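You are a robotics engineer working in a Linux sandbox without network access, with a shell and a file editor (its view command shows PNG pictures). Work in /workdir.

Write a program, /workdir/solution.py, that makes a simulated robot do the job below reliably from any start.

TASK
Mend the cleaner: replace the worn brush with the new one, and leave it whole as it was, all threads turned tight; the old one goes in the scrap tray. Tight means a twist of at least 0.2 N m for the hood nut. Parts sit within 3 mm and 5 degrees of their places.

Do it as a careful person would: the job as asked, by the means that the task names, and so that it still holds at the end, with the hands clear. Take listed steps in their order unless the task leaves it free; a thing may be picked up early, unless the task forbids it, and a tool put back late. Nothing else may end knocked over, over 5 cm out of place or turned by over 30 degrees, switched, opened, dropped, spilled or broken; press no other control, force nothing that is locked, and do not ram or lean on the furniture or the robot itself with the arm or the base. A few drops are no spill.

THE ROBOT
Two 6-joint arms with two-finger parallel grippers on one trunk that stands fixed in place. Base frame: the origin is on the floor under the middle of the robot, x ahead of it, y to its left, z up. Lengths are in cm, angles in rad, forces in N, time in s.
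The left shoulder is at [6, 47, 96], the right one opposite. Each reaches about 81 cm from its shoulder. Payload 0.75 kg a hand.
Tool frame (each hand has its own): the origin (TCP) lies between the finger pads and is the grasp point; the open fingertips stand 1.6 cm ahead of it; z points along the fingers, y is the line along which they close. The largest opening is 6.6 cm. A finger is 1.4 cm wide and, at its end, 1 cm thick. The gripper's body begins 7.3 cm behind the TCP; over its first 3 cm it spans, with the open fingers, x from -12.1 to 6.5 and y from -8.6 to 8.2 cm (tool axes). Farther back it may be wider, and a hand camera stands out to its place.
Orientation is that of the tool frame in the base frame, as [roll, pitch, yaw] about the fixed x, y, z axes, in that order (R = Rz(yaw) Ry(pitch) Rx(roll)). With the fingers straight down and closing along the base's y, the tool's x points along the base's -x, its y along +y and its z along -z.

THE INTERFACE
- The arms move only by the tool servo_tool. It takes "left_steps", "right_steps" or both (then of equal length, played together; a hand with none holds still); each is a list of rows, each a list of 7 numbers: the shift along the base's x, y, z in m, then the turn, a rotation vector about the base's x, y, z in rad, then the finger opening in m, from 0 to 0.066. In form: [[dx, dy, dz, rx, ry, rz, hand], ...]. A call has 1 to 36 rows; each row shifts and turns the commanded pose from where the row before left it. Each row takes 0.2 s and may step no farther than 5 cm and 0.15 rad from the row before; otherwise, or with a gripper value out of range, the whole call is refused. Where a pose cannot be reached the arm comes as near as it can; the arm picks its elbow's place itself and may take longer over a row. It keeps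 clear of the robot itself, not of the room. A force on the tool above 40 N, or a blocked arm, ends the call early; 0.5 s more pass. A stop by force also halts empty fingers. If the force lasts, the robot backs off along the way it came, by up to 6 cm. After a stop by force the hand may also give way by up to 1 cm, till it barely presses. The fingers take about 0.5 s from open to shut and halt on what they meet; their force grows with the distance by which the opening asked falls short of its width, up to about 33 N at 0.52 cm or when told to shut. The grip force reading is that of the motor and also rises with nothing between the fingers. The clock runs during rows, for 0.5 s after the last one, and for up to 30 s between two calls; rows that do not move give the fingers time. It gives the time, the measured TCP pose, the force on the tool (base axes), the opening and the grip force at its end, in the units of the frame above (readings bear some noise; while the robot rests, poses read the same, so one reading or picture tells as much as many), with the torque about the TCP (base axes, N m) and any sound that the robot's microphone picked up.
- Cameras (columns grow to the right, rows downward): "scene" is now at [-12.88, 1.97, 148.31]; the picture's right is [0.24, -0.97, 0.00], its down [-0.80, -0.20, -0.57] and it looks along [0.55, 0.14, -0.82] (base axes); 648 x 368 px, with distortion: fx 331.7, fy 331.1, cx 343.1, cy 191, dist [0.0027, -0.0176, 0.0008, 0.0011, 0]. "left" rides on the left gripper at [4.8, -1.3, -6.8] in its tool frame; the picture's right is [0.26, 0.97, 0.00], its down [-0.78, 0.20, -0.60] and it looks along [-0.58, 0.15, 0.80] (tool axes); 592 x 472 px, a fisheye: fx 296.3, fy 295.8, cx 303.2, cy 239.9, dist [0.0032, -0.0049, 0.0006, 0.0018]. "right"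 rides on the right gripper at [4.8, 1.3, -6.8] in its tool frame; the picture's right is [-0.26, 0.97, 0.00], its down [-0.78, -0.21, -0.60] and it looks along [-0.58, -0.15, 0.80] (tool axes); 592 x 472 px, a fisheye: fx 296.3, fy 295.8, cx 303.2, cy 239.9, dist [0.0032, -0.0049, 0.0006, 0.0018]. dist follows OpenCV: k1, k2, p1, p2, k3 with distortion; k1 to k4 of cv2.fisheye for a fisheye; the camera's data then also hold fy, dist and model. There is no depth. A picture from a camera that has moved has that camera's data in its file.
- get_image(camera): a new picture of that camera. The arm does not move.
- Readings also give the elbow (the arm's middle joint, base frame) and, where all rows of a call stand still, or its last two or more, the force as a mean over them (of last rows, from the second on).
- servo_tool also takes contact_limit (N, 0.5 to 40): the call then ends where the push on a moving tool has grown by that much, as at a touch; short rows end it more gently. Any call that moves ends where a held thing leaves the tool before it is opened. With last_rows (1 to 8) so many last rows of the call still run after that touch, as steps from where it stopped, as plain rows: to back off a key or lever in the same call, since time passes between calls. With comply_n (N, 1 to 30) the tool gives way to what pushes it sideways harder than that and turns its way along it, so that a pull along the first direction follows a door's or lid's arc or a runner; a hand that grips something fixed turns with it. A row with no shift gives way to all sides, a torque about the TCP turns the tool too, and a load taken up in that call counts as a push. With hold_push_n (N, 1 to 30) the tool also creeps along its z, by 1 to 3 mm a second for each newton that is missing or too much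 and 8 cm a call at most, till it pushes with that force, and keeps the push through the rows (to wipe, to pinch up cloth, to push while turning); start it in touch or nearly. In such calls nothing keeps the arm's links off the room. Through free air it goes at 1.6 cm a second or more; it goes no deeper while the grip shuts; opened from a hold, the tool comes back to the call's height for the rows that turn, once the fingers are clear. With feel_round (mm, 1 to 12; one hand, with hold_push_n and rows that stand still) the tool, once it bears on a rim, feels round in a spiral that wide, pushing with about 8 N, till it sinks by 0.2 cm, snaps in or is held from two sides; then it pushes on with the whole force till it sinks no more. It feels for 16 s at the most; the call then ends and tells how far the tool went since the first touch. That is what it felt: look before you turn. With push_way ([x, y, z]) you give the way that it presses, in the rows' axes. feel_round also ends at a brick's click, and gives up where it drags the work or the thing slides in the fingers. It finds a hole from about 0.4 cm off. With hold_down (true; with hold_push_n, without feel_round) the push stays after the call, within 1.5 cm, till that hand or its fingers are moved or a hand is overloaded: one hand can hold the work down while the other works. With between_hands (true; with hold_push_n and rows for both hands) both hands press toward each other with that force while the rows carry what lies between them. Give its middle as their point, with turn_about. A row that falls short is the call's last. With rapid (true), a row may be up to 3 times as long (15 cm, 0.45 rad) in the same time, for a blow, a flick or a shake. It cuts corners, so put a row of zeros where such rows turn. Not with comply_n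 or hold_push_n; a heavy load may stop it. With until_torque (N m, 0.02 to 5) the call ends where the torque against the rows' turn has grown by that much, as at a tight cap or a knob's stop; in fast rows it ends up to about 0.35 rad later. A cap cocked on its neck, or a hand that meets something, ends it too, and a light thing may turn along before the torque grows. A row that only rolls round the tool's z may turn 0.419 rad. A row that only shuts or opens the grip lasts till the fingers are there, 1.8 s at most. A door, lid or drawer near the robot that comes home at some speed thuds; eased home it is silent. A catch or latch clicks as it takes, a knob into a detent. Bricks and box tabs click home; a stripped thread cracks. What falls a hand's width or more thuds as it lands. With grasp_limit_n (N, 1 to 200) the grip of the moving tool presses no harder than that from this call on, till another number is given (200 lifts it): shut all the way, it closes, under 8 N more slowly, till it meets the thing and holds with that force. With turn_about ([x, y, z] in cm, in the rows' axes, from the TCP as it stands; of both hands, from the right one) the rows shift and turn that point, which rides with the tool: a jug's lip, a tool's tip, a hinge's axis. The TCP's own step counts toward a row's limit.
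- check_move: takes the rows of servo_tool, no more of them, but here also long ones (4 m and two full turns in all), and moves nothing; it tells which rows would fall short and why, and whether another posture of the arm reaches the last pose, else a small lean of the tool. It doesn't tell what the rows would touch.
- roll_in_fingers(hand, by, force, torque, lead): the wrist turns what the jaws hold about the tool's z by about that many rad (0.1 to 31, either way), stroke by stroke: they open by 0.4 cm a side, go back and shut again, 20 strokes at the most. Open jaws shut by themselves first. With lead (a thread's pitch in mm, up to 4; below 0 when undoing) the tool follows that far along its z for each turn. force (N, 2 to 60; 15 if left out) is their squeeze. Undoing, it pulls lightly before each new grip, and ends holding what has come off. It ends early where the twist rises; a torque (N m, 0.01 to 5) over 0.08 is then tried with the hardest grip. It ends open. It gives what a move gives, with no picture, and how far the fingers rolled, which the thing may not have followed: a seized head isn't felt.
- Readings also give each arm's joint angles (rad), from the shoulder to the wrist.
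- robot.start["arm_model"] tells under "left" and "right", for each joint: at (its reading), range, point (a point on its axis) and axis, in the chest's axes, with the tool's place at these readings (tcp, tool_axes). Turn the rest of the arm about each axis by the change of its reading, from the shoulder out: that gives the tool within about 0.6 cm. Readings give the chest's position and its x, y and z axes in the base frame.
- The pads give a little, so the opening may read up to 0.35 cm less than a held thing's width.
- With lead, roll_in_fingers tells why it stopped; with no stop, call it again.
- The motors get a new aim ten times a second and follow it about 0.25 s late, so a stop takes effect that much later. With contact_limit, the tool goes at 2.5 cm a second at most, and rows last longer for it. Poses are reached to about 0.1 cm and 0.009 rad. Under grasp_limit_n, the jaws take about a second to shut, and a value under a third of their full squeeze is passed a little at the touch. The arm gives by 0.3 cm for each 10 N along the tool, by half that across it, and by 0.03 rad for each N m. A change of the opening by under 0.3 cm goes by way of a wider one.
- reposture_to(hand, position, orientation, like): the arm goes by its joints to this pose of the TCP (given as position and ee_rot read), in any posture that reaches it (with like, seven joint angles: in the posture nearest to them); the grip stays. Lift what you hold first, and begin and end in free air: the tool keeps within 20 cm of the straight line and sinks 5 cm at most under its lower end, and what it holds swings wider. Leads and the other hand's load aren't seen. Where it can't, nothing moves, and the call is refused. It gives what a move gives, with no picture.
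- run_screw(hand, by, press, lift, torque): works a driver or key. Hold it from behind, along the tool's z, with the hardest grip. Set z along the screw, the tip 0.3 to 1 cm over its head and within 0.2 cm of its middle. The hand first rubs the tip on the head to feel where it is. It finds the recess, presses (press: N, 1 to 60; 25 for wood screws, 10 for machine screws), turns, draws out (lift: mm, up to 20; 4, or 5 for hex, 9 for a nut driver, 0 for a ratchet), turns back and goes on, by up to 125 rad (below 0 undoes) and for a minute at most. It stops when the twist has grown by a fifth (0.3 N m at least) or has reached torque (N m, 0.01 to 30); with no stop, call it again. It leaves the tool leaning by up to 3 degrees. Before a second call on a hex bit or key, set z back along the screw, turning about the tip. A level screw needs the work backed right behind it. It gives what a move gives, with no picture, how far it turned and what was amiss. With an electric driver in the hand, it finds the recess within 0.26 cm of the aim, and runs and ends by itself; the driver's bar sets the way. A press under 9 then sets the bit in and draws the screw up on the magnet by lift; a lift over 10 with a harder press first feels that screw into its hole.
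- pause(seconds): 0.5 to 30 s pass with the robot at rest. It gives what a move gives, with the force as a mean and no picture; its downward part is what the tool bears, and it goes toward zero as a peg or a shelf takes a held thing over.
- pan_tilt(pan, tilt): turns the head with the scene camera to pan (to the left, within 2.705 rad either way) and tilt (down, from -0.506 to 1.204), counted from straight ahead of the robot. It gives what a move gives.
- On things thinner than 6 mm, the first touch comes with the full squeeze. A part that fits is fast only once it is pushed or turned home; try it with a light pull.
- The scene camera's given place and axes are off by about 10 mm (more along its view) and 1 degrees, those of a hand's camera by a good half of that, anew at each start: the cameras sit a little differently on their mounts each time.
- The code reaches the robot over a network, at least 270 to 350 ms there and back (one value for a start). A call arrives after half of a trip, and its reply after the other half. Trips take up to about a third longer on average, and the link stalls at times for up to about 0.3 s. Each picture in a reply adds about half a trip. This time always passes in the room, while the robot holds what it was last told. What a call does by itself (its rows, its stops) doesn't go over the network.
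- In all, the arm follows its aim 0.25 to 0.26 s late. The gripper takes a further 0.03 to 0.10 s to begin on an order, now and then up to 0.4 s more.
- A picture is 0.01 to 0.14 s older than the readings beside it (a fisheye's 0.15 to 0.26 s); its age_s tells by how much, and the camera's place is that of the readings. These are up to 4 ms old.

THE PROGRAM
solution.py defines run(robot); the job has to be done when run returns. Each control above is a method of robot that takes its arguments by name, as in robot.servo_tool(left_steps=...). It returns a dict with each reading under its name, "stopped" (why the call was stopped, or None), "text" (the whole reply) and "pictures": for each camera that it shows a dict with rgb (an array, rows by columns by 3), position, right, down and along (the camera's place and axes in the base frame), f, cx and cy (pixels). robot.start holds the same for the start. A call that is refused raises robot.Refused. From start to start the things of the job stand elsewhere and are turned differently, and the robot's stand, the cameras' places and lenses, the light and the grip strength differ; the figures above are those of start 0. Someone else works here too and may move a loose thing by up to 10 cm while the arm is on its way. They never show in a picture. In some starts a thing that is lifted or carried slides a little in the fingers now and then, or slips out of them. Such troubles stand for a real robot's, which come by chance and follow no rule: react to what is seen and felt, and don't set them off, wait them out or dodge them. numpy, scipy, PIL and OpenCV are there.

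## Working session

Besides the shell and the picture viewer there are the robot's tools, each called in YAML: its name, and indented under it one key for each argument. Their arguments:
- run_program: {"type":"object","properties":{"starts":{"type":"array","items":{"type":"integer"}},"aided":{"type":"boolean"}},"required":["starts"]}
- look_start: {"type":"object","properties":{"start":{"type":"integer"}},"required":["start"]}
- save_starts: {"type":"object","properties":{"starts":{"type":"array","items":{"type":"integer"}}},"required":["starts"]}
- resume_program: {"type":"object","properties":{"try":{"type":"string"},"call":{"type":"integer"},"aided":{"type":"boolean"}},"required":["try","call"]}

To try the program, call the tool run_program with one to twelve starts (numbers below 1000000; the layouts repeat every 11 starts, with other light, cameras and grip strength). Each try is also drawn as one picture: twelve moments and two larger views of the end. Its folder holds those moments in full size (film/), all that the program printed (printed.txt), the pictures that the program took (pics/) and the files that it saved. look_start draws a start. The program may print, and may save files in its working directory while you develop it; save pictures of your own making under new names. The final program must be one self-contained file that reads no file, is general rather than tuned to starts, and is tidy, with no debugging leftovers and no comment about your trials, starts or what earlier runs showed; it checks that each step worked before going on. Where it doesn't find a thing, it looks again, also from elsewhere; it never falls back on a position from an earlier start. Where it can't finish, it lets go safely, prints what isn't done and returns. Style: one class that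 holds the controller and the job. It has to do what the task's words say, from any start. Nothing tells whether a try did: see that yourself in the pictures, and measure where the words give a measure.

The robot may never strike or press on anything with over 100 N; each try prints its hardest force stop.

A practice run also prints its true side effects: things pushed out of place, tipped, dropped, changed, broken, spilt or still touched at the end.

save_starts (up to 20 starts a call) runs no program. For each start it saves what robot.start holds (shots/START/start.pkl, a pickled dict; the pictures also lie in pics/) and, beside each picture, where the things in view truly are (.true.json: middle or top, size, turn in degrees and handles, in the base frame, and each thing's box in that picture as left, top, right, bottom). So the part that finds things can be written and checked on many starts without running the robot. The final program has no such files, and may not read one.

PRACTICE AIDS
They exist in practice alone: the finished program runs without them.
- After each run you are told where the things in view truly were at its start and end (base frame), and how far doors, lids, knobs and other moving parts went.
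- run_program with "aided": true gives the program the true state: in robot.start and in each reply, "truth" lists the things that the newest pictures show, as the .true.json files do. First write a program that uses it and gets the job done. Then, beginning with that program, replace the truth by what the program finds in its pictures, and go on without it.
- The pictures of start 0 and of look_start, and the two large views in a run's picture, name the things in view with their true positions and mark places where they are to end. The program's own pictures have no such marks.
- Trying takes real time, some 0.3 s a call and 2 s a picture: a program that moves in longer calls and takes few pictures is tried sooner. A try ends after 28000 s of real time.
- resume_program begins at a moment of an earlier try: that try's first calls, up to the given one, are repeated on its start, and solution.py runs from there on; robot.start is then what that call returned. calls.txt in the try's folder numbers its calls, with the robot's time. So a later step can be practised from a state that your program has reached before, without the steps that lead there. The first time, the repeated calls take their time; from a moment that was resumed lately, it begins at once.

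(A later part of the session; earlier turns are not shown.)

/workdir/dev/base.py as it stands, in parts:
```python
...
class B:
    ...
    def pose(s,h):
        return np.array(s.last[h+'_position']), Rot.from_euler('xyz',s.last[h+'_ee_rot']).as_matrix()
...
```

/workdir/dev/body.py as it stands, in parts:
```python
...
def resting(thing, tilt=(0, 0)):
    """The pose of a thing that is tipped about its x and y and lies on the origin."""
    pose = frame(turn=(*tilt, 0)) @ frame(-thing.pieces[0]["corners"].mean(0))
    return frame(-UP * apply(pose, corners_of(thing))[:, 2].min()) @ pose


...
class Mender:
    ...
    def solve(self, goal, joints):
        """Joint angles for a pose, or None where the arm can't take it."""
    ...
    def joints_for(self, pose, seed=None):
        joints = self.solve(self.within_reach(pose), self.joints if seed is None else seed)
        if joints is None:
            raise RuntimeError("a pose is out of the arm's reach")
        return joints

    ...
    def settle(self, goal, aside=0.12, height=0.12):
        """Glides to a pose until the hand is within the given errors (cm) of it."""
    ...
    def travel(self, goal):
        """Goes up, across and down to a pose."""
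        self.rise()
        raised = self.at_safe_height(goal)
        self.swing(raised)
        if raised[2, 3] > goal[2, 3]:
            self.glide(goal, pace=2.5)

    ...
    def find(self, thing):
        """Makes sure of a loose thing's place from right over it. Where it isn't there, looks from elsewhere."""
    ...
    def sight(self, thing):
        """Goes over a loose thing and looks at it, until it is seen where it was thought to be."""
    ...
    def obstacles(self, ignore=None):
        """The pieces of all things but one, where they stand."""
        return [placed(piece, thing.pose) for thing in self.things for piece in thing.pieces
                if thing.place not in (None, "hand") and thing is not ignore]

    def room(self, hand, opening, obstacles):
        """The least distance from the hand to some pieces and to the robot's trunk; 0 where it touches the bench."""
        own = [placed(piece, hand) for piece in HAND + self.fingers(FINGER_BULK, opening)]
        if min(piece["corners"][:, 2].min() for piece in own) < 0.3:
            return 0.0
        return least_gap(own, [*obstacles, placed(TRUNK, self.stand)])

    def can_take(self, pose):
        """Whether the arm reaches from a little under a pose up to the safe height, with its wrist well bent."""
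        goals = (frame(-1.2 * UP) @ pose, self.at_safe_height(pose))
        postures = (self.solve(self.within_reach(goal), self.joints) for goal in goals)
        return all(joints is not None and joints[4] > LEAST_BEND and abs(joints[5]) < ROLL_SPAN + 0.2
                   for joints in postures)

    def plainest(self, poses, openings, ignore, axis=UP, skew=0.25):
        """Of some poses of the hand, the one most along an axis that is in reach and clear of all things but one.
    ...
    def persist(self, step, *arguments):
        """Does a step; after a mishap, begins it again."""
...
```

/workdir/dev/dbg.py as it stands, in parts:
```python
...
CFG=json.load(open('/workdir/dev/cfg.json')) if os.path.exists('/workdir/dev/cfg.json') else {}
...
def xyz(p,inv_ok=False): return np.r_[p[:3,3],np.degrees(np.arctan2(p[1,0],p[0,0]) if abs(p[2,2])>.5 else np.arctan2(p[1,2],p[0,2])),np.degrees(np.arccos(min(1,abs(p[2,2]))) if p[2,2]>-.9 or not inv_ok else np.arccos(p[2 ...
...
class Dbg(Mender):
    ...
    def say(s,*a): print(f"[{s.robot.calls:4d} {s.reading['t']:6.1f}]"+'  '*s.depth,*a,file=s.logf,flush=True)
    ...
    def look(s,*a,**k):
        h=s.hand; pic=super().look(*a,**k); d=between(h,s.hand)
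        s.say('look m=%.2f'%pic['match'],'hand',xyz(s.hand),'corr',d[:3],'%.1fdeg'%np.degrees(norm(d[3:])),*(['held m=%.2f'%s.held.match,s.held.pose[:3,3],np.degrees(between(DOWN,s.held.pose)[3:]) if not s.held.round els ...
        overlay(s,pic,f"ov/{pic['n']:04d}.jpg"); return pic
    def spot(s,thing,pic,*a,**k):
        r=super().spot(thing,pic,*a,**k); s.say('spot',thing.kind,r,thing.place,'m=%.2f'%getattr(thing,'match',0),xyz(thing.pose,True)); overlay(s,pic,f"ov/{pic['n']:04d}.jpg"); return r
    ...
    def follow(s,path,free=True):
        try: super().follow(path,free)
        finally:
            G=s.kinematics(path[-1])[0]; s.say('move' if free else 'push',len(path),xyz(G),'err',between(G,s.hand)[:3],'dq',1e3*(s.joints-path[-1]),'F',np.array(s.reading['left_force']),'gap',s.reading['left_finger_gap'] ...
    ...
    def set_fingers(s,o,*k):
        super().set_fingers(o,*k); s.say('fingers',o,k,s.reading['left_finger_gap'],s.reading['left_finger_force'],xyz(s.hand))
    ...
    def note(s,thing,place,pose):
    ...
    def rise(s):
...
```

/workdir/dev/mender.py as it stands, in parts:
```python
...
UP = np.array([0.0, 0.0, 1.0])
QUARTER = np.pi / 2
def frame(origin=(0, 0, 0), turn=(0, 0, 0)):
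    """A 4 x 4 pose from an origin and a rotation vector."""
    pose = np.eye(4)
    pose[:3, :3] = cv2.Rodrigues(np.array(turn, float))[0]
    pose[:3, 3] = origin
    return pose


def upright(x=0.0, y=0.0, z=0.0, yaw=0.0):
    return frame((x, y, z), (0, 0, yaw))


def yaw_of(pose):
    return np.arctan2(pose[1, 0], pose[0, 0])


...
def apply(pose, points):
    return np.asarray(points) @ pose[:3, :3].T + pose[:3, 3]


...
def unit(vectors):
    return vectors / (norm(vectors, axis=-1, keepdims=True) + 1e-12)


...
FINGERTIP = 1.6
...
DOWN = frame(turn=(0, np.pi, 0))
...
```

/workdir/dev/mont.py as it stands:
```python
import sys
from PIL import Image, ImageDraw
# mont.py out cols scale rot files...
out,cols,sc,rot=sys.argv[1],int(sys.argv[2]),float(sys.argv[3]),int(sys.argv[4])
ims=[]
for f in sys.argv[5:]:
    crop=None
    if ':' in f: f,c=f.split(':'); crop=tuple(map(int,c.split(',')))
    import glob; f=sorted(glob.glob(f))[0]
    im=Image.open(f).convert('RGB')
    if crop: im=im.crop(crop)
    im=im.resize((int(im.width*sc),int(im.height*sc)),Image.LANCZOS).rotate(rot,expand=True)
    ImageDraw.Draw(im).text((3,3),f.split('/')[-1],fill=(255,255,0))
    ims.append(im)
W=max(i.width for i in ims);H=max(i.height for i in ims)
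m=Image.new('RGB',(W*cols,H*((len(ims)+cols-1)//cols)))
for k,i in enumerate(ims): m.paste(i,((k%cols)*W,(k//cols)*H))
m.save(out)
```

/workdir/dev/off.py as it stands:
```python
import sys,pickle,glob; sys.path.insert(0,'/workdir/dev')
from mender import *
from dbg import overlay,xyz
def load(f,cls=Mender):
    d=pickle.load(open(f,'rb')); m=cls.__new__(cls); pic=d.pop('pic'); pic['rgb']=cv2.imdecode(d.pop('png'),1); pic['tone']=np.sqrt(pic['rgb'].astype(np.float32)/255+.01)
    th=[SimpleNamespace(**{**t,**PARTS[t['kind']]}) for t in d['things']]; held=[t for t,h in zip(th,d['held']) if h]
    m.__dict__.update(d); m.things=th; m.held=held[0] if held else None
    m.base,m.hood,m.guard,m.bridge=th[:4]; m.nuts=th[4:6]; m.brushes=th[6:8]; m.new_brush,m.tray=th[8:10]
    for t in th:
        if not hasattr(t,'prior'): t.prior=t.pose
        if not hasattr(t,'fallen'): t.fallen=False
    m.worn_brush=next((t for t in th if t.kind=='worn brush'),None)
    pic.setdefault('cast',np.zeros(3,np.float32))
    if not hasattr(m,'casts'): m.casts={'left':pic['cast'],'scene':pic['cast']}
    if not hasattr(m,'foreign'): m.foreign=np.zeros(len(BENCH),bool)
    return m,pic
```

```bash
cd /workdir/dev; ./sl 046_start129 316 334 200 | grep -vE "search|try " | head -50; cat x_lie.py; cat ed.py; cat build.sh; cat t_spot.py; cat t_drag.py
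```

```text
[316 760.4] look m=0.87 hand [1.41 9.6 16.17 179.75 0.34] corr [-0.01 -0.02 -0.05] 0.0deg
[316 760.4] spot hood True bench m=0.97 [1.24 9.71 0.04 -0.14 0.05]
[317 764.1] move 3 [1.59 9.72 16.2 179.86 0.05] err [-0.08 -0.06 0.07] F [2.9 -2. -0.8] gap 6.59
[318 766.8] move 5 [1.59 9.72 8.94 179.86 0.05] err [-0.09 -0.06 -0.01] F [8.9 -6.8 -0.8] gap 6.59
[319 766.8] look m=0.85 hand [1.49 9.7 8.93 -179.96 0.02] corr [-0. 0.03 -0.01] 0.0deg
[319 766.8] spot hood True bench m=0.96 [1.25 9.78 0.06 -0.02 0.07]
[320 770.6] move 3 [1.59 9.79 8.36 179.98 0.07] err [-0.16 0.24 -0. ] F [-5.6 2.7 -2. ] gap 6.59
[321 772.9] move 3 [1.59 9.79 8.36 179.98 0.07] err [-0.08 0.08 -0.16] F [7.8 -5.4 -1.1] gap 6.59
[322 775.4] move 4 [1.59 9.79 5.66 179.98 0.07] err [0.01 -0.01 -0.05] F [3.5 -1.5 -2.1] gap 6.59
[323 775.4] TRUE brush hood [(1.2, 9.69, 3.1, 0.0, 0)]
[323 777.6] fingers 0 (10,) 5.18 10.1 [1.56 9.86 5.58 -179.99 0.08]
[324 777.6] !! servo_tool stopped in row 15 (left hand): the held thing left the tool; the commanded pose is now the measured one []
[324 781.5] push 12 [1.56 9.86 20.14 -179.99 0.08] err [-0.06 0.03 -0.02] F [1.4 -0.8 1.6] gap 3.4
[324 781.5] MISHAP Trying again: the hood left the fingers.
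[326 784.0] fingers 3.18 () 3.2 0.1 [1.51 9.82 19.91 -179.78 0.21]
[326 784.0] > pick hood
[327 785.4] fingers 6.800000000000001 () 6.58 0.0 [1.49 9.81 19.91 -179.77 0.26]
[327 785.4] > find hood
[328 785.4] look m=0.89 hand [1.48 9.84 19.9 -179.77 0.25] corr [-0.01 0.03 -0.02] 0.0deg
[328 785.4] spot guard True bench m=0.97 [18.2 8.75 -0.01 -0.1 0.03]
[328 785.4] spot nut True bench m=0.83 [15.89 2.78 0.02 -14.99 0.03]
[328 785.4] spot nut True bench m=0.50 [-17.04 9.15 0.04 -0. 0.02]
[328 785.4] spot worn brush True bench m=0.50 [-7.54 -9.73 0.25 64.74 0.34]
[328 785.4] spot tray True bench m=0.50 [-7.98 -9.55 -0. -24.7 0.38]
[328 785.4] spot hood False None m=0.00 [1.17 9.91 14.59 0.22 0.24]
[328 785.4] > scene_view
[329 810.2] move 9 [20. 9. 22. -180. 0.] err [0.1 0.18 -0.58] F [-0.1 0.2 -1.5] gap 6.58
[330 810.2] fitc m=0.90 [-51.77 39.56 75.75]
[330 810.2] spot guard True bench m=0.96 [18.16 8.92 -0.02 0.28 0.11]
[330 810.2] spot nut True bench m=0.81 [15.73 2.94 0.01 -14.99 0.03]
[330 810.2] spot nut True bench m=0.93 [-17.02 8.83 0.04 -0. 0.02]
[330 810.2] spot worn brush True bench m=0.80 [-7.32 -9.19 0.25 64.76 0.34]
[330 810.2] spot tray True bench m=0.86 [-7.8 -9.07 -0.02 -25.53 0.4 ]
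[330 810.2] spot hood True bench m=0.67 [0.62 16.9 0.01 2. 0.06]
[331 834.5] move 13 [0.63 16.9 16.2 -180. 0. ] err [-0.13 -0.32 0.14] F [4.1 -3.2 -0.9] gap 6.58
[332 834.5] look m=0.91 hand [0.51 16.55 16.33 179.86 0.46] corr [0.01 -0.03 -0.01] 0.1deg
[332 834.5] spot hood True astray m=0.48 [1.29 16.04 0.97 0.11 4.19]
[333 854.3] move 13 [3.98 2.01 20.6 160.25 0.76] err [0.07 0.07 0.06] F [6.2 -3.5 -0.1] gap 6.58
[334 854.3] look m=0.89 hand [4.08 2.14 20.72 160.39 0.84] corr [0.02 0.05 0.06] 0.1deg
[334 854.3] spot guard True bench m=0.95 [18.23 8.76 -0.01 -0.04 0.08]
[334 854.3] spot nut True bench m=0.96 [15.95 2.75 0.01 -14.98 0.03]
[334 854.3] spot nut True bench m=0.50 [-17.02 8.83 0.04 -0. 0.02]
[334 854.3] spot worn brush True bench m=0.82 [-7.44 -9.17 0.25 64.68 0.32]
[334 854.3] spot tray True bench m=0.76 [-8. -9.38 -0.05 -25.15 0.43]
[334 854.3] spot hood True astray m=0.67 [0.27 15.31 1.69 -0.79 2.9 ]
from dbg import *
def leaned_pick(m,t,rng):
    def grip(_,thing,pose):
        gs=[pose@m.grip_pose(thing,yaw,l) for yaw in m.turns(thing) for l in (-.8,.8)]
        for i in rng.permutation(len(gs)):
            if m.plainest([gs[i]],4.4,thing,skew=.1) is not None: return inv(pose)@gs[i]
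        return Mender.choose_grip(m,thing,pose)
    Dbg.choose_grip=grip
    try: m.persist(m.pick,t)
    finally: del Dbg.choose_grip
def lay(m,t,rng,height):
    places=list(islice(m.parking_places(t),0,600,20))
    for i in rng.permutation(len(places)):
        ps=[places[i]@upright(yaw=y)@resting(t,(0,q)) for y in rng.uniform(0,2*np.pi,6) for q in (QUARTER,-QUARTER)]
        for p in ps:
            if -14<p[1,3]<12 and m.plainest([frame(UP*.7)@m.hand_for(p)],t.width+1.6,t) is not None:
                g=frame(UP*height)@m.hand_for(p)
                m.travel(frame(UP*3)@g); m.look(); m.settle(g,.2,.3); m.say('RELEASE',t.kind,xyz(m.world_pose(t)))
                m.set_fingers(t.width+1.6); m.note(t,None,m.world_pose(t)); m.rise(); return True
def go(m):
    steps=m.steps(); m.persist(*steps[0][1:])
    rng=np.random.default_rng(int(abs(m.mount[0,3]*1e6)))
    for name,h,act in (('brush',.4,m.park),('brush',5,m.park),('brush',3,m.scrap)):
        t={'nut':m.nuts[0],'brush':m.new_brush}[name]
        m.say('== scenario',name,h)
        try:
            leaned_pick(m,t,rng)
            if not lay(m,t,rng,h): m.say('SCEN none',name); m.persist(m.park,t); continue
        except RuntimeError as e:
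            m.say('SCEN setup failed',e); m.persist(m.recover)
        if act==m.scrap: m.worn_brush=t
        try:
            n=m.robot.calls; m.persist(m.bring,t,act); m.say('SCEN ok',name,m.robot.calls-n); print('scen ok',name,m.robot.calls-n)
        except RuntimeError as e:
            m.say('SCEN FAIL',name,e); print('scen FAIL',name,e); m.persist(m.recover)
            if m.held: break
    m.persist(m.withdraw)
import re
class Ed:
    def __init__(s,f='/workdir/dev/body.py'): s.f=f; s.t=open(f).read()
    def rep(s,a,b):
        assert s.t.count(a)==1,(s.t.count(a),a); s.t=s.t.replace(a,b)
    def meth(s,name,new):
        m=re.search(r'(    @staticmethod\n|    @property\n)?    def %s\(.*?(?=\n    (?:def |@|# ----)|\n\n\ndef |\Z)'%name,s.t,re.S); assert m,name
        s.t=s.t[:m.start()]+(new.strip('\n')+'\n' if new else '')+s.t[m.end()+(0 if new else 1):]
    def save(s): open(s.f,'w').write(s.t)
#!/bin/bash
cd /workdir && cat dev/geo.py dev/body.py > dev/mender.py && python3 -m pyflakes dev/mender.py 2>/dev/null || python3 -c "import sys; sys.path.insert(0,'/workdir/dev'); import mender"
import os; os.environ['OMP_NUM_THREADS']='1'
import sys,time
from off import *
np.set_printoptions(precision=2,suppress=True,linewidth=200)
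V=int(os.environ.get('V',1))
class M(Mender):
    def try_at(s,thing,place,pose,pic):
        a=xyz(pose); r=super().try_at(thing,place,pose,pic); (r>.55 or V>1) and not Q and print('   try',place,a,'->',xyz(thing.pose,1),'m=%.2f'%r); return r
    def search(s,*a,**k):
        t=time.process_time(); r=super().search(*a,**k); V>1 and print('   search',len(r),'%.1fs'%(time.process_time()-t)); return r
def go(run,call,idx,out,fallen=True):
    m,pic=load(f'/workdir/runs/{run}/ov/{call:04d}.pkl',M)
    t=m.things[idx]
    if fallen: t.place=None; t.fallen=True; m.held=None
    t0=time.process_time()
    if pic['model']=='fisheye': m.look(picture=pic)
    else: m.fit_cleaner(pic, spread(1.2, 1.2, 1.2, 0.015, 0.015, 0.015), 3)
    global Q; Q=True
    for o in m.things:
        if o.place in LOOSE and o is not t: m.spot(o,pic,False)
    Q=False
    r=m.spot(t,pic)
    cv2.imwrite(out.replace('.jpg','c.png'),np.nan_to_num(m.colours(pic,t)[t.colour]*255,nan=100))
    print(run,call,t.kind,r,t.place,xyz(t.pose,1),'m=%.2f'%t.match,'cleaner m=%.2f'%pic['match'],'%.1fs'%(time.process_time()-t0))
    if r:
        t0=time.process_time(); g=m.choose_grip(t,t.pose)
        print('  grip',None if g is None else (xyz(t.pose@g@DOWN), 'room %.2f'%m.room(t.pose@g,t.width+1.6,m.obstacles(t))),'%.1fs'%(time.process_time()-t0))
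    overlay(m,pic,out); return m,pic,t
if __name__=='__main__':
    for i,a in enumerate(sys.argv[1:]):
        r,c,k=a.split(':'); go(r,int(c),int(k),f'/tmp/o{i}.jpg')
import os; os.environ['OMP_NUM_THREADS']='1'
import time
from off import *
np.set_printoptions(precision=2,suppress=True,linewidth=200)
def test(m,t,pose=None):
    if pose is not None: m.note(t,'bench',pose)
    t0=time.time(); g=m.choose_grip(t,t.pose)
    if g is not None: print(t.kind,xyz(t.pose),'grip',xyz(m.within_reach(t.pose@g)),'room %.2f'%m.room(m.within_reach(t.pose@g),t.width+1.6,m.obstacles(t))); return
    top=top_of(t); level=t.pose if t.round else upright(*top[:2],0,yaw_of(t.pose))
    try:
        o,touch,press,shift=m.plan_drag(t,level); print(t.kind,xyz(t.pose),'DRAG open %.1f'%o,xyz(m.within_reach(touch)),press,shift,'%.1fs'%(time.time()-t0))
    except RuntimeError as e: print(t.kind,xyz(t.pose),'FAIL','%.1fs'%(time.time()-t0))
m,pic=load('/workdir/runs/029_start132/ov/0302.pkl'); test(m,m.bridge)
m,pic=load('/workdir/runs/029_start132/ov/0316.pkl'); test(m,m.bridge)
for p in [(-17,-9,0,0),(-17,-11,0,.4),(-17,-11,0,-.4),(0,-8,0,0),(0,-6,0,0.1),(18,-5,0,0),(20,-10,0,0),(18,-2,0,.5),(0,5.6,0,0),(-17,1.3,0,0),(12,0,0,1.57),(10,-7,0,.3)]: test(m,m.bridge,upright(*p))
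m,pic=load('/workdir/runs/029_start110/ov/0303.pkl'); test(m,m.bridge)
m,pic=load('/workdir/runs/029_start110/ov/0344.pkl')
for p in [(0,6.85,0,0),(3,6.85,0,0),(5.6,6.85,0,0),(-3.8,7.26,0,.09),(0,7.5,0,0),(0,-7,0,0),(0,-9,0,0),(-8,14,0,0),(-6,11,0,.3)]: test(m,m.hood,upright(*p))
```

```bash
cd /workdir/dev; R=../runs/046_start129/ov; ls $R | sed -n '/032/,/035/p' | grep jpg | head -20; python3 mont.py /tmp/m.png 3 0.6 0 $(ls $R/03[2-4]*.jpg | sed -n 3,8p)
```

```text
0328.jpg
0330.jpg
0332.jpg
0334.jpg
0336.jpg
0338.jpg
0340.jpg
0342.jpg
0344.jpg
0346.jpg
0348.jpg
0350.jpg
```

View /tmp/m.png

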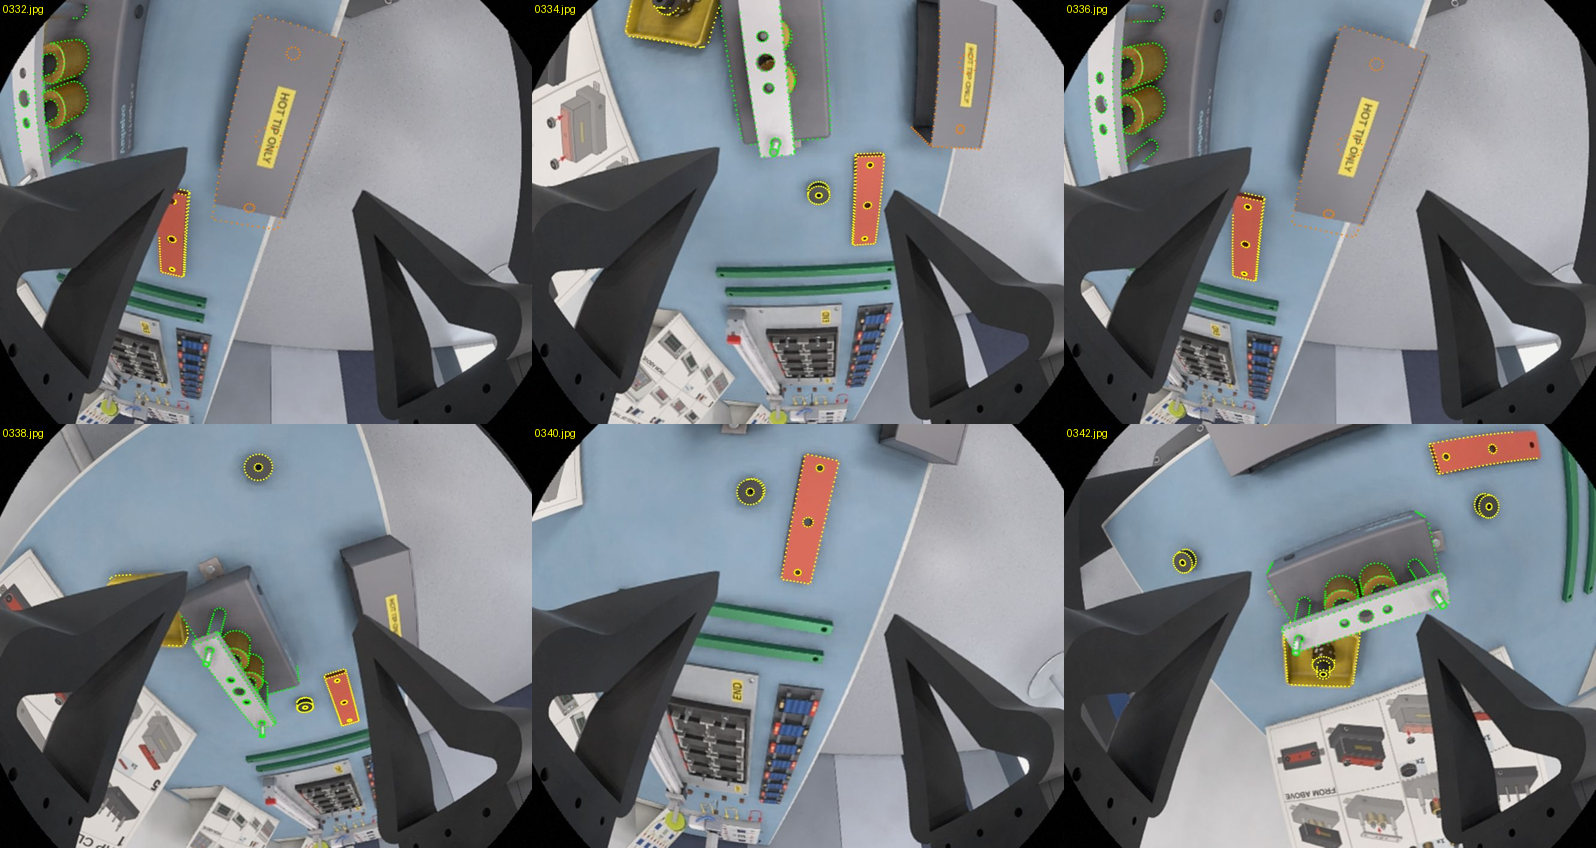

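```bash
cd /workdir/dev; cat > x_tip.py <<'EOF'
from dbg import *
def go(m):
    h=m.hood
    h.tilts=[(0,0),(-QUARTER,0),(QUARTER,0)]
    m.note(h,'astray',upright(1.2,16.8,0)@resting(h,(-QUARTER,0))); h.fallen=True
    m.sight(h); m.say('lying',xyz(h.pose),h.pose[:3,2])
    P=h.pose; way=-unit(P[:3,2]*[1,1,0])
    mid=apply(P,(0,0,0)); pivot=mid*[1,1,0]
    axis=np.cross(UP,way)
    m.set_fingers(3.0)
    contact=pivot-6.1*way+4.5*UP
    def hand(point): 
        ts=[upright(*point, np.arctan2(way[1], way[0]) + yaw) @ DOWN @ frame((-0.4, 0, -FINGERTIP)) for yaw in (0,np.pi)]
        return ts
    t0=m.plainest(hand(contact-1.5*way),3.0,None,skew=.9); m.say('touch',xyz(t0))
    m.travel(frame(3*UP)@t0); m.spot(h,m.look()); m.settle(t0,.15,.2)
    base=contact-1.5*way
    path=[m.joints]; pts=[contact-d*way for d in (1.2,.9,.6,.4,.2)]
    for a in np.linspace(0,1.15,24):
        pts.append(pivot+apply(frame(turn=axis*a),contact-pivot)+way*(a*CFG.get('slide',1.0)-.3))
    for k,p in enumerate(pts): path.append(m.joints_for(frame(p-base)@t0,path[-1]))
    for part in (path[1:6],path[6:]):
        m.follow(part,free=False); m.look()
    m.rise(); m.look()
EOF
echo '{"truth":2,"resume":"/workdir/runs/046_start129/ov/0328.pkl","exp":"x_tip"}' > cfg.json; sed -n 326,330p ../runs/046_start129/calls.txt | cut -c1-150
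```

```text
326 784.0 s servo_tool
327 785.4 s servo_tool
328 785.7 s get_image
329 810.2 s servo_tool
330 810.6 s get_image
```

resume_program:
  try: "046_start129"
  call: 328
  aided: true

```text
start 129: the program ran to its end; ended at 801 s after 2 calls; force stops 4, the hardest at 52 N; side effects: none; picture: runs/047_start129/film.png
truly, at the start (base frame, cm): new brush middle [38.0, 9.6, 76.3], turned -131.0 degrees; brush hood middle [52.0, 11.7, 81.3], turned -135.0 degrees; splash guard middle [52.0, 11.7, 84.8], turned -135.0 degrees; hood nut middle [55.9, 15.6, 85.9], turned -135.0 degrees; hood nut middle [48.0, 7.7, 85.9], turned -135.0 degrees; scrap top [52.9, -0.5, 74.4], turned 110.0 degrees; scrap tray middle [52.9, -0.5, 75.2], turned 110.0 degrees; leaflet middle [71.1, -11.2, 87.3], turned -131.0 degrees
truly, at the end (base frame, cm): new brush middle [38.0, 9.6, 76.3], turned -131.0 degrees; brush hood middle [51.8, 11.7, 81.3], turned -135.0 degrees; splash guard middle [51.9, 11.6, 84.8], turned -135.0 degrees; hood nut middle [55.9, 15.6, 86.4], turned -46.0 degrees; hood nut middle [61.3, 24.8, 74.7], turned -87.0 degrees; scrap top [52.9, -0.5, 74.4], turned 110.0 degrees; scrap tray middle [52.9, -0.5, 75.2], turned 110.0 degrees; hold-down bar middle [73.2, 32.9, 74.6], turned -46.0 degrees; hold-down bar middle [76.7, 36.4, 74.6], turned -45.0 degrees; leaflet middle [71.1, -11.2, 87.3], turned -131.0 degrees
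FAILED at step 10 RuntimeError('the arm fell short of its place')
calls 330 t 800.9 real 2 cpu 1
```

```bash
cd /workdir/dev; cat > x_tip.py <<'EOF'
from dbg import *
def hands(point,way):
    return [upright(*point, np.arctan2(way[1], way[0]) + yaw) @ DOWN @ frame((-0.4, 0, -FINGERTIP)) for yaw in (0,np.pi)]
def push(m,pivot,way,back,height,angle,slide):
    axis=np.cross(UP,way); contact=pivot-back*way+height*UP; base=contact-1.3*way
    m.set_fingers(3.0)
    t0=m.plainest(hands(base,way),3.0,None,skew=.9); m.say('touch',xyz(t0))
    m.travel(frame(3*UP)@t0); m.look(); m.settle(t0,.15,.2)
    path=[m.joints]; pts=[contact-d*way for d in (1.1,.9,.7,.5)]
    for a in np.linspace(0,angle,int(angle/.05)):
        pts.append(pivot+apply(frame(turn=axis*a),contact-pivot)+way*(a*slide-.3))
    for k,p in enumerate(pts): path.append(m.joints_for(frame(p-base)@t0,path[-1]))
    m.follow(path[1:],free=False); m.look()
    m.rise(); m.look()
def go(m):
    steps=m.steps()
    for s in steps[:5]: m.persist(*s[1:])
    h=m.hood
    h.tilts=[(0,0),(-QUARTER,0),(QUARTER,0)]
    for slide in (1.0,2.5,0.3):
        P=h.pose; way=P[:3,1]*np.sign(P[1,1])
        if abs(way[1])<.5: way=P[:3,1]*-np.sign(P[0,1]*P[0,3])
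        m.say('== knock',xyz(P),way)
        push(m,P[:3,3]*[1,1,0]+2.6*way,way,5.2,5.4,.8,1.0)
        g=frame(P[:3,3]*[1,1,0]+2.6*way,np.cross(UP,way)*QUARTER)@frame(-P[:3,3]*[1,1,0]-2.6*way)@P
        m.note(h,'astray',g); h.fallen=True
        r=m.sight(h); m.say('lying',r,xyz(h.pose),h.pose[:3,2])
        if not r or abs(h.pose[2,2])>.5: return
        P=h.pose
        if P[:3,2]@way<0: P=P@frame((0,0,6.1),(np.pi,0,0))
        way=-unit(P[:3,2]*[1,1,0]); pivot=P[:3,3]*[1,1,0]
        m.say('== tip',slide)
        push(m,pivot,way,6.1,4.5,1.15,slide)
        m.note(h,None,upright(*(pivot+2.6*way),yaw_of(P))); h.fallen=True
        m.find(h); m.say('after',xyz(h.pose),h.pose[:3,2]); print('slide',slide,xyz(h.pose))
        if h.pose[2,2]<.9: return
EOF
echo '{"truth":2,"exp":"x_tip"}' > cfg.json
```

```text
(no output)
```

run_program:
  starts: [8]
  aided: true

```text
start 8: the program ran to its end; ended at 549 s after 227 calls; force stops 0; side effects: none; picture: runs/048_start8/film.png
truly, at the start (base frame, cm): new brush middle [38.0, 9.5, 76.3], turned -131.0 degrees; brush hood middle [52.0, 11.7, 81.3], turned -135.0 degrees; splash guard middle [52.0, 11.7, 84.8], turned -135.0 degrees; hood nut middle [55.9, 15.6, 85.9], turned -135.0 degrees; hood nut middle [48.0, 7.7, 85.9], turned -135.0 degrees; scrap top [52.9, -0.6, 74.4], turned 110.0 degrees; scrap tray middle [52.9, -0.6, 75.2], turned 110.0 degrees
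truly, at the end (base frame, cm): fitted brush middle [53.2, 12.9, 80.7], turned -135.0 degrees; new brush middle [38.0, 9.5, 76.3], turned -131.0 degrees; bearing bridge middle [52.0, 11.7, 83.7], turned -135.0 degrees; brush hood middle [41.9, 23.2, 76.6], turned -135.0 degrees; splash guard middle [58.5, 30.7, 74.4], turned -135.0 degrees; hood nut middle [37.1, 2.4, 74.7], turned -68.0 degrees; hood nut middle [60.6, 24.3, 74.7], turned -70.0 degrees; worn brush middle [50.8, 10.5, 80.7], turned -135.0 degrees; scrap top [52.9, -0.6, 74.4], turned 110.0 degrees; scrap tray middle [52.9, -0.6, 75.2], turned 110.0 degrees; hold-down bar middle [73.2, 32.9, 74.6], turned -46.0 degrees; hold-down bar middle [76.7, 36.4, 74.6], turned -45.0 degrees
FAILED at step 4 TypeError("'NoneType' object is not subscriptable")
calls 227 t 549.2 real 456 cpu 77
```

```bash
cd /workdir/dev; ./sl 048_start8 214 234 200 | grep -vE "search|try " | head -50; tail -12 ../runs/048_start8/log.txt
```

```text
[214 518.0] look m=0.83 hand [1.29 9.87 16.28 179.91 0.35] corr [-0. -0.01 -0.04] 0.1deg
[214 518.0] spot hood True bench m=0.95 [1.09 9.75 0.06 -0.14 0.08]
[214 518.0] == knock [1.09 9.75 0.06 -0.14 0.08] [0. 1. -0.]
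[215 520.5] fingers 3.0 () 2.99 0.1 [1.3 9.84 16.28 179.9 0.32]
[215 520.5] touch [1.08 5.45 7. 89.86 0. ]
[216 524.5] move 11 [1.08 5.45 16.2 89.86 0. ] err [0.1 -0.02 0.12] F [-6.3 4.4 -3.3] gap 2.99
[217 527.1] move 5 [1.08 5.45 10. 89.86 0. ] err [0.04 -0.03 0.09] F [-4.3 2.7 -1.9] gap 2.99
[218 527.1] look m=0.81 hand [1.12 5.36 10.15 89.93 0.47] corr [0. -0.06 0.06] 0.2deg
[219 530.8] move 5 [1.08 5.45 7. 89.86 0. ] err [0. 0.26 -0.23] F [0.7 -0.8 -1.6] gap 2.99
[220 533.0] move 3 [1.08 5.45 7. 89.86 0. ] err [0.05 -0. -0.04] F [-2. 1.9 -1.4] gap 2.99
[221 533.0] TRUE brush hood [(0.99, 15.27, 2.6, 0.0, 90)]
[221 538.7] push 20 [1.09 12.7 9.09 89.86 0. ] err [0.02 -0.29 0.29] F [0.8 0.4 -0.2] gap 2.99
[222 538.7] look m=0.85 hand [1.13 12.35 9.39 89.74 0.77] corr [0.02 -0.06 0.01] 0.1deg
[223 542.7] push 7 [1.13 12.35 16.2 89.74 0.77] err [0.01 0.01 0.09] F [-1.7 2.1 -1.6] gap 2.99
[224 542.7] look m=0.88 hand [1.15 12.37 16.26 89.78 1.03] corr [0.01 0.01 -0.04] 0.0deg
[225 547.2] move 10 [1.1 15.46 16.2 -180. 0. ] err [-0.01 -0.27 0.3 ] F [3.3 -1.6 0.2] gap 2.99
[226 547.2] look m=0.86 hand [1.09 15.2 16.51 179.87 0.38] corr [0. 0. 0.01] 0.0deg
[226 547.2] spot hood True astray m=0.94 [1.09 12.21 2.64 90.04 89.94]
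[226 547.2] lying True [1.09 12.21 2.64 90.04 89.94] [-0. 1. 0.]
[226 547.2] == tip 1.0
[227 549.2] fingers 3.0 () 2.99 0.1 [1.09 15.2 16.51 179.87 0.38]
[227 549.2] Traceback (most recent call last):
                      ~~~~~~~~~~~~~~~~~~~~~~~~~~~~~~~~~~~~~~^^^
  File "/workdir/dev/x_tip.py", line 33, in go
    push(m,pivot,way,6.1,4.5,1.15,slide)
    ~~~~^^^^^^^^^^^^^^^^^^^^^^^^^^^^^^^^
  File "/workdir/dev/x_tip.py", line 7, in push
    t0=m.plainest(hands(base,way),3.0,None,skew=.9); m.say('touch',xyz(t0))
                                                                   ~~~^^^^
  File "/workdir/dev/dbg.py", line 17, in xyz
    def xyz(p,inv_ok=False): return np.r_[p[:3,3],np.degrees(np.arctan2(p[1,0],p[0,0]) if abs(p[2,2])>.5 else np.arctan2(p[1,2],p[0,2])),np.degrees(np.arccos(min(1,abs(p[2,2]))) if p[2,2]>-.9 or not inv_ok else np.arccos(p[2,2].clip(-1,1)))]
                                          ~^^^^^^
TypeError: 'NoneType' object is not subscriptable
```

```bash
cd /workdir/dev; cat > /tmp/t.py <<'EOF'
import sys; sys.path.insert(0,'/workdir/dev')
from off import *
from x_tip import hands
np.set_printoptions(precision=2,suppress=True,linewidth=200)
m,pic=load('/workdir/runs/048_start8/ov/0226.pkl'); m.look(picture=pic); m.spot(m.hood,pic)
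P=m.hood.pose; print(P)
way=np.array([0,-1.,0])
for h in hands(np.array([1.09,19.6,4.5]),way):
    print(xyz(h), m.room(h,3,m.obstacles()), m.can_take(h), m.solve(h,m.joints))
print(apply(m.stand,m.pivots[1]))
EOF
python3 /tmp/t.py
```

```text
[[ 1.   -0.01 -0.    1.09]
 [ 0.    0.    1.   12.21]
 [-0.01 -1.    0.    2.64]
 [ 0.    0.    0.    1.  ]]
[ 1.09 19.2   6.1  90.    0.  ] 0.025189934691443483 True [ 0.57  0.41  1.94  0.    0.76 -0.25]
[  1.09  20.     6.1  -90.     0.  ] 0.5979426924742981 False [0.56 0.4  1.96 0.   0.76 2.89]
[-7.35 57.16 22.16]
```

```bash
cd /workdir/dev; sed -i 's/base=contact-1.3\*way/base=contact-1.7*way/; s/for d in (1.1,.9,.7,.5)/for d in (1.5,1.2,.9,.7,.5)/' x_tip.py
```

```text
(no output)
```

run_program:
  starts: [8]
  aided: true

```text
start 8: the program ran to its end; ended at 599 s after 245 calls; force stops 0; side effects: none; picture: runs/049_start8/film.png
truly, at the start (base frame, cm): new brush middle [38.0, 9.5, 76.3], turned -131.0 degrees; brush hood middle [52.0, 11.7, 81.3], turned -135.0 degrees; splash guard middle [52.0, 11.7, 84.8], turned -135.0 degrees; hood nut middle [55.9, 15.6, 85.9], turned -135.0 degrees; hood nut middle [48.0, 7.7, 85.9], turned -135.0 degrees; scrap top [52.9, -0.6, 74.4], turned 110.0 degrees; scrap tray middle [52.9, -0.6, 75.2], turned 110.0 degrees
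truly, at the end (base frame, cm): fitted brush middle [53.2, 12.9, 80.7], turned -135.0 degrees; new brush middle [38.0, 9.5, 76.3], turned -131.0 degrees; bearing bridge middle [52.0, 11.7, 83.7], turned -135.0 degrees; brush hood middle [43.0, 22.0, 76.6], turned -135.0 degrees; splash guard middle [58.4, 30.5, 74.4], turned -135.0 degrees; hood nut middle [37.3, 2.2, 74.7], turned -68.0 degrees; worn brush middle [50.8, 10.5, 80.7], turned -135.0 degrees; scrap top [52.9, -0.6, 74.4], turned 110.0 degrees; scrap tray middle [52.9, -0.6, 75.2], turned 110.0 degrees; hold-down bar middle [73.2, 32.9, 74.6], turned -46.0 degrees; hold-down bar middle [76.7, 36.4, 74.6], turned -45.0 degrees; leaflet middle [71.1, -11.3, 87.3], turned -131.0 degrees
slide 1.0 [ 1.08 10.46  2.6  90.71 89.03]
calls 245 t 598.6 real 522 cpu 87
```

```bash
cd /workdir/dev; ./sl 049_start8 224 245 200 | grep -vE "search|try " | head -50; R=../runs/049_start8/ov; python3 mont.py /tmp/m.png 3 0.6 0 $(ls $R/02[2-4]*.jpg | tail -6)
```

```text
[224 538.9] move 11 [1.04 5.15 16.2 90.02 0. ] err [0.17 0.07 -0.07] F [-1.8 1.9 -2.9] gap 2.99
[225 541.5] move 5 [1.04 5.15 10. 90.02 0. ] err [-0.01 -0.16 0.19] F [5.5 -3.7 -1.2] gap 2.99
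[226 541.5] look m=0.79 hand [1.04 4.93 10.22 90.1 0.28] corr [0.02 -0.06 0.03] 0.1deg
[227 545.1] move 5 [1.04 5.15 7. 90.02 0. ] err [0.06 -0.03 0.08] F [-0.9 0.3 -0.1] gap 2.99
[228 545.1] TRUE brush hood [(0.99, 15.41, 2.6, 0.0, 90)]
[228 551.1] push 21 [1.04 12.8 9.09 90.02 0. ] err [0.02 -0.25 0.28] F [4.7 -3.9 -0.6] gap 2.99
[229 551.1] look m=0.87 hand [1.03 12.57 9.29 89.79 0.49] corr [-0.02 0.02 -0.08] 0.2deg
[230 555.0] push 7 [1.03 12.57 16.2 89.79 0.49] err [0. -0.08 0.02] F [3.3 -2.5 -0.9] gap 2.99
[231 555.0] look m=0.87 hand [1.03 12.48 16.22 89.83 0.7 ] corr [-0. -0.01 0. ] 0.1deg
[232 559.6] move 10 [1.03 15.57 16.2 -180. 0. ] err [0.06 -0.2 0.26] F [3.6 -2.5 -0.5] gap 2.99
[233 559.6] look m=0.88 hand [1.11 15.39 16.46 179.96 0.55] corr [0.02 0.02 0.01] 0.1deg
[233 559.6] spot hood True astray m=0.93 [1.04 12.32 2.63 90.19 89.77]
[233 559.6] lying True [1.04 12.32 2.63 90.19 89.77] [-0. 1. 0.]
[233 559.6] == tip 1.0
[234 561.8] fingers 3.0 () 2.99 0.0 [1.1 15.46 16.41 179.96 0.46]
[234 561.8] touch [1.01 19.72 6.1 90.19 0. ]
[235 565.4] move 10 [1.01 19.72 16.2 90.19 0. ] err [0.08 -0.17 0.28] F [2.1 -1.9 0.6] gap 2.99
[236 568.1] move 5 [1.01 19.72 9.1 90.19 0. ] err [-0.01 0.24 -0.02] F [-0.7 -0.1 -1.9] gap 2.99
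[237 568.1] look m=0.88 hand [1.01 19.93 9.05 90.23 0.54] corr [0.01 -0.03 -0.03] 0.1deg
[238 571.4] move 4 [1.01 19.72 6.1 90.19 0. ] err [-0.02 0.03 -0.16] F [2.6 -2.1 -1.8] gap 2.99
[239 571.4] TRUE brush hood [(0.92, 13.65, 2.6, 0.0, 90)]
[239 578.5] push 27 [1.05 9.45 9.01 90.19 0. ] err [-0.05 0.2 -0.04] F [0.9 0.4 -1. ] gap 2.99
[240 578.5] look m=0.86 hand [1.01 9.57 8.99 90.16 0.12] corr [0.02 -0.09 0.02] 0.1deg
[241 582.5] push 7 [1.01 9.57 16.2 90.16 0.12] err [-0.03 0.17 0.01] F [-1.1 1.2 -1.8] gap 2.99
[242 582.5] look m=0.83 hand [0.97 9.8 16.15 90.21 0.14] corr [-0.02 0.06 -0.06] 0.1deg
[242 582.5] > find hood
[243 582.5] look m=0.86 hand [0.97 9.81 16.14 90.22 0.12] corr [0. 0.01 -0.01] 0.0deg
[243 582.5] spot guard True bench m=0.92 [17.91 8.81 -0.02 -0.16 0.12]
[243 582.5] spot nut True bench m=0.86 [15.11 2.69 0.01 0.02 0.04]
[243 582.5] spot nut True bench m=0.87 [-17.03 3.69 -0.02 0. 0.02]
[243 582.5] spot brush True bench m=0.93 [-11.36 8.4 -0.03 0.08 0.12]
[243 582.5] spot tray True bench m=0.50 [-7.88 -9.07 -0.08 63.55 0.34]
[243 582.5] spot hood True astray m=0.95 [1.09 10.42 2.59 90.59 89.71]
[244 598.6] move 10 [1.06 13.47 16.2 -180. 0. ] err [-0.09 0.04 0.02] F [0.7 -0.9 -1.8] gap 2.99
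[245 598.6] look m=0.88 hand [0.99 13.53 16.23 -179.98 0.3 ] corr [0.02 0.02 0.02] 0.1deg
[245 598.6] spot hood True astray m=0.93 [1.08 10.46 2.6 90.71 89.03]
[245 598.6] after [1.08 10.46 2.6 90.71 89.03] [-0.01 1. 0.02]
```

View /tmp/m.png

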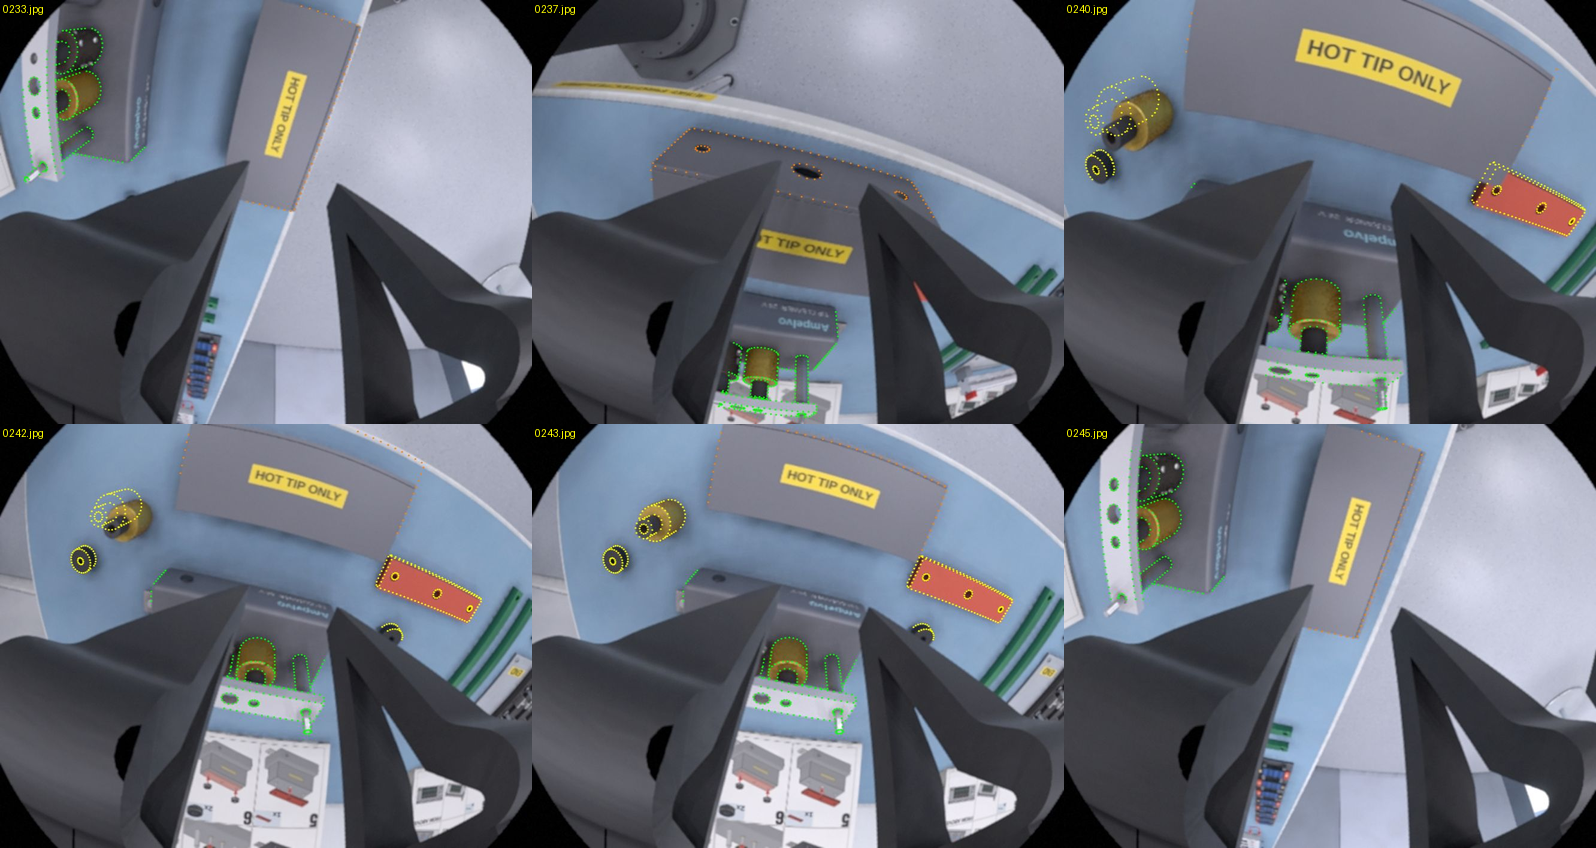

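```bash
cd /workdir/dev; python3 - <<'EOF'
s=open('x_tip.py').read()
s=s.replace("def go(m):","""def roll_up(m,pivot,way,s,press,angle):
    axis=np.cross(UP,way); arm=-s*way+5.2*UP
    m.set_fingers(4.0)
    base=pivot+arm+.5*way
    t0=m.plainest(hands(base+UP,way),4.0,None,skew=.9); m.say('touch',xyz(t0)); t0=frame(-UP)@t0
    m.travel(frame(3*UP)@t0); m.look(); m.settle(frame(.8*UP)@t0,.15,.3)
    pts=[arm+d*UP for d in np.arange(.5,-press,-.3)]
    for a in np.linspace(0,angle,int(angle/.06)):
        pts.append(apply(frame(turn=axis*a),arm-press*UP*max(0,1-a)))
    pts+=[pts[-1]+k*(.15*way+.5*UP) for k in range(1,10)]
    path=[m.joints]
    for p in pts: path.append(m.joints_for(frame(p-arm)@t0,path[-1]))
    if CFG.get('split'):
        for i in range(1,len(path),5): m.follow(path[i:i+5],free=False); m.look()
    else: m.follow(path[1:],free=False); m.look()
    m.rise(); m.look()
def go(m):""")
s=s.replace("for slide in (1.0,2.5,0.3):","for slide in ((1.0,1.0,1.2),(1.3,1.3,1.2),(0.7,0.7,1.2),(1.0,1.0,1.0)):")
s=s.replace("push(m,pivot,way,6.1,4.5,1.15,slide)","roll_up(m,pivot,way,*slide)")
s=s.replace("""        P=h.pose; way=P[:3,1]*np.sign(P[1,1])
""","""        if abs(h.pose[2,2])>.9 and h.pose[1,3]>10.5: m.persist(m.bring,h,m.park)
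        P=h.pose; way=P[:3,1]*np.sign(P[1,1])
""")
s=s.replace("""        push(m,P[:3,3]*[1,1,0]+2.6*way,way,5.2,5.4,.8,1.0)
        g=frame(P[:3,3]*[1,1,0]+2.6*way,np.cross(UP,way)*QUARTER)@frame(-P[:3,3]*[1,1,0]-2.6*way)@P
        m.note(h,'astray',g); h.fallen=True
""","""        if abs(P[2,2])>.9:
            push(m,P[:3,3]*[1,1,0]+2.6*way,way,5.2,5.4,.8,1.0)
            g=frame(P[:3,3]*[1,1,0]+2.6*way,np.cross(UP,way)*QUARTER)@frame(-P[:3,3]*[1,1,0]-2.6*way)@P
            m.note(h,'astray',g); h.fallen=True
        way=np.array([0,1.,0])
""")
s=s.replace("        if h.pose[2,2]<.9: return\n","")
open('x_tip.py','w').write(s)
EOF
sed -n 30,70p x_tip.py
```

```text
    m.rise(); m.look()
def go(m):
    steps=m.steps()
    for s in steps[:5]: m.persist(*s[1:])
    h=m.hood
    h.tilts=[(0,0),(-QUARTER,0),(QUARTER,0)]
    for slide in ((1.0,1.0,1.2),(1.3,1.3,1.2),(0.7,0.7,1.2),(1.0,1.0,1.0)):
        if abs(h.pose[2,2])>.9 and h.pose[1,3]>10.5: m.persist(m.bring,h,m.park)
        P=h.pose; way=P[:3,1]*np.sign(P[1,1])
        if abs(way[1])<.5: way=P[:3,1]*-np.sign(P[0,1]*P[0,3])
        m.say('== knock',xyz(P),way)
        if abs(P[2,2])>.9:
            push(m,P[:3,3]*[1,1,0]+2.6*way,way,5.2,5.4,.8,1.0)
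            g=frame(P[:3,3]*[1,1,0]+2.6*way,np.cross(UP,way)*QUARTER)@frame(-P[:3,3]*[1,1,0]-2.6*way)@P
            m.note(h,'astray',g); h.fallen=True
        way=np.array([0,1.,0])
        r=m.sight(h); m.say('lying',r,xyz(h.pose),h.pose[:3,2])
        if not r or abs(h.pose[2,2])>.5: return
        P=h.pose
        if P[:3,2]@way<0: P=P@frame((0,0,6.1),(np.pi,0,0))
        way=-unit(P[:3,2]*[1,1,0]); pivot=P[:3,3]*[1,1,0]
        m.say('== tip',slide)
        roll_up(m,pivot,way,*slide)
        m.note(h,None,upright(*(pivot+2.6*way),yaw_of(P))); h.fallen=True
        m.find(h); m.say('after',xyz(h.pose),h.pose[:3,2]); print('slide',slide,xyz(h.pose))
```

run_program:
  starts: [8]
  aided: true

```text
start 8: the program ran to its end; ended at 819 s after 303 calls; force stops 0; side effects: none; picture: runs/050_start8/film.png
truly, at the start (base frame, cm): new brush middle [38.0, 9.5, 76.3], turned -131.0 degrees; brush hood middle [52.0, 11.7, 81.3], turned -135.0 degrees; splash guard middle [52.0, 11.7, 84.8], turned -135.0 degrees; hood nut middle [55.9, 15.6, 85.9], turned -135.0 degrees; hood nut middle [48.0, 7.7, 85.9], turned -135.0 degrees; scrap top [52.9, -0.6, 74.4], turned 110.0 degrees; scrap tray middle [52.9, -0.6, 75.2], turned 110.0 degrees
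truly, at the end (base frame, cm): fitted brush middle [53.2, 12.9, 80.7], turned -135.0 degrees; new brush middle [38.0, 9.5, 76.3], turned -131.0 degrees; bearing bridge middle [52.0, 11.7, 83.7], turned -135.0 degrees; brush hood middle [41.9, 23.2, 76.6], turned -135.0 degrees; splash guard middle [58.4, 30.6, 74.4], turned -135.0 degrees; hood nut middle [37.0, 2.2, 74.7], turned -72.0 degrees; hood nut middle [60.8, 24.3, 74.7], turned -73.0 degrees; worn brush middle [50.8, 10.5, 80.7], turned -135.0 degrees; scrap top [52.9, -0.6, 74.4], turned 110.0 degrees; scrap tray middle [52.9, -0.6, 75.2], turned 110.0 degrees; hold-down bar middle [73.2, 32.9, 74.6], turned -46.0 degrees; hold-down bar middle [76.7, 36.4, 74.6], turned -45.0 degrees
slide (1.0, 1.0, 1.2) [  1.09  18.54   2.65 -90.09  89.55]
slide (1.3, 1.3, 1.2) [  1.06  18.47   2.68 -89.91  89.31]
slide (0.7, 0.7, 1.2) [  1.08  18.46   2.69 -89.97  89.2 ]
slide (1.0, 1.0, 1.0) [  1.11  18.39   2.67 -90.02  89.61]
calls 303 t 818.2 real 774 cpu 181
```

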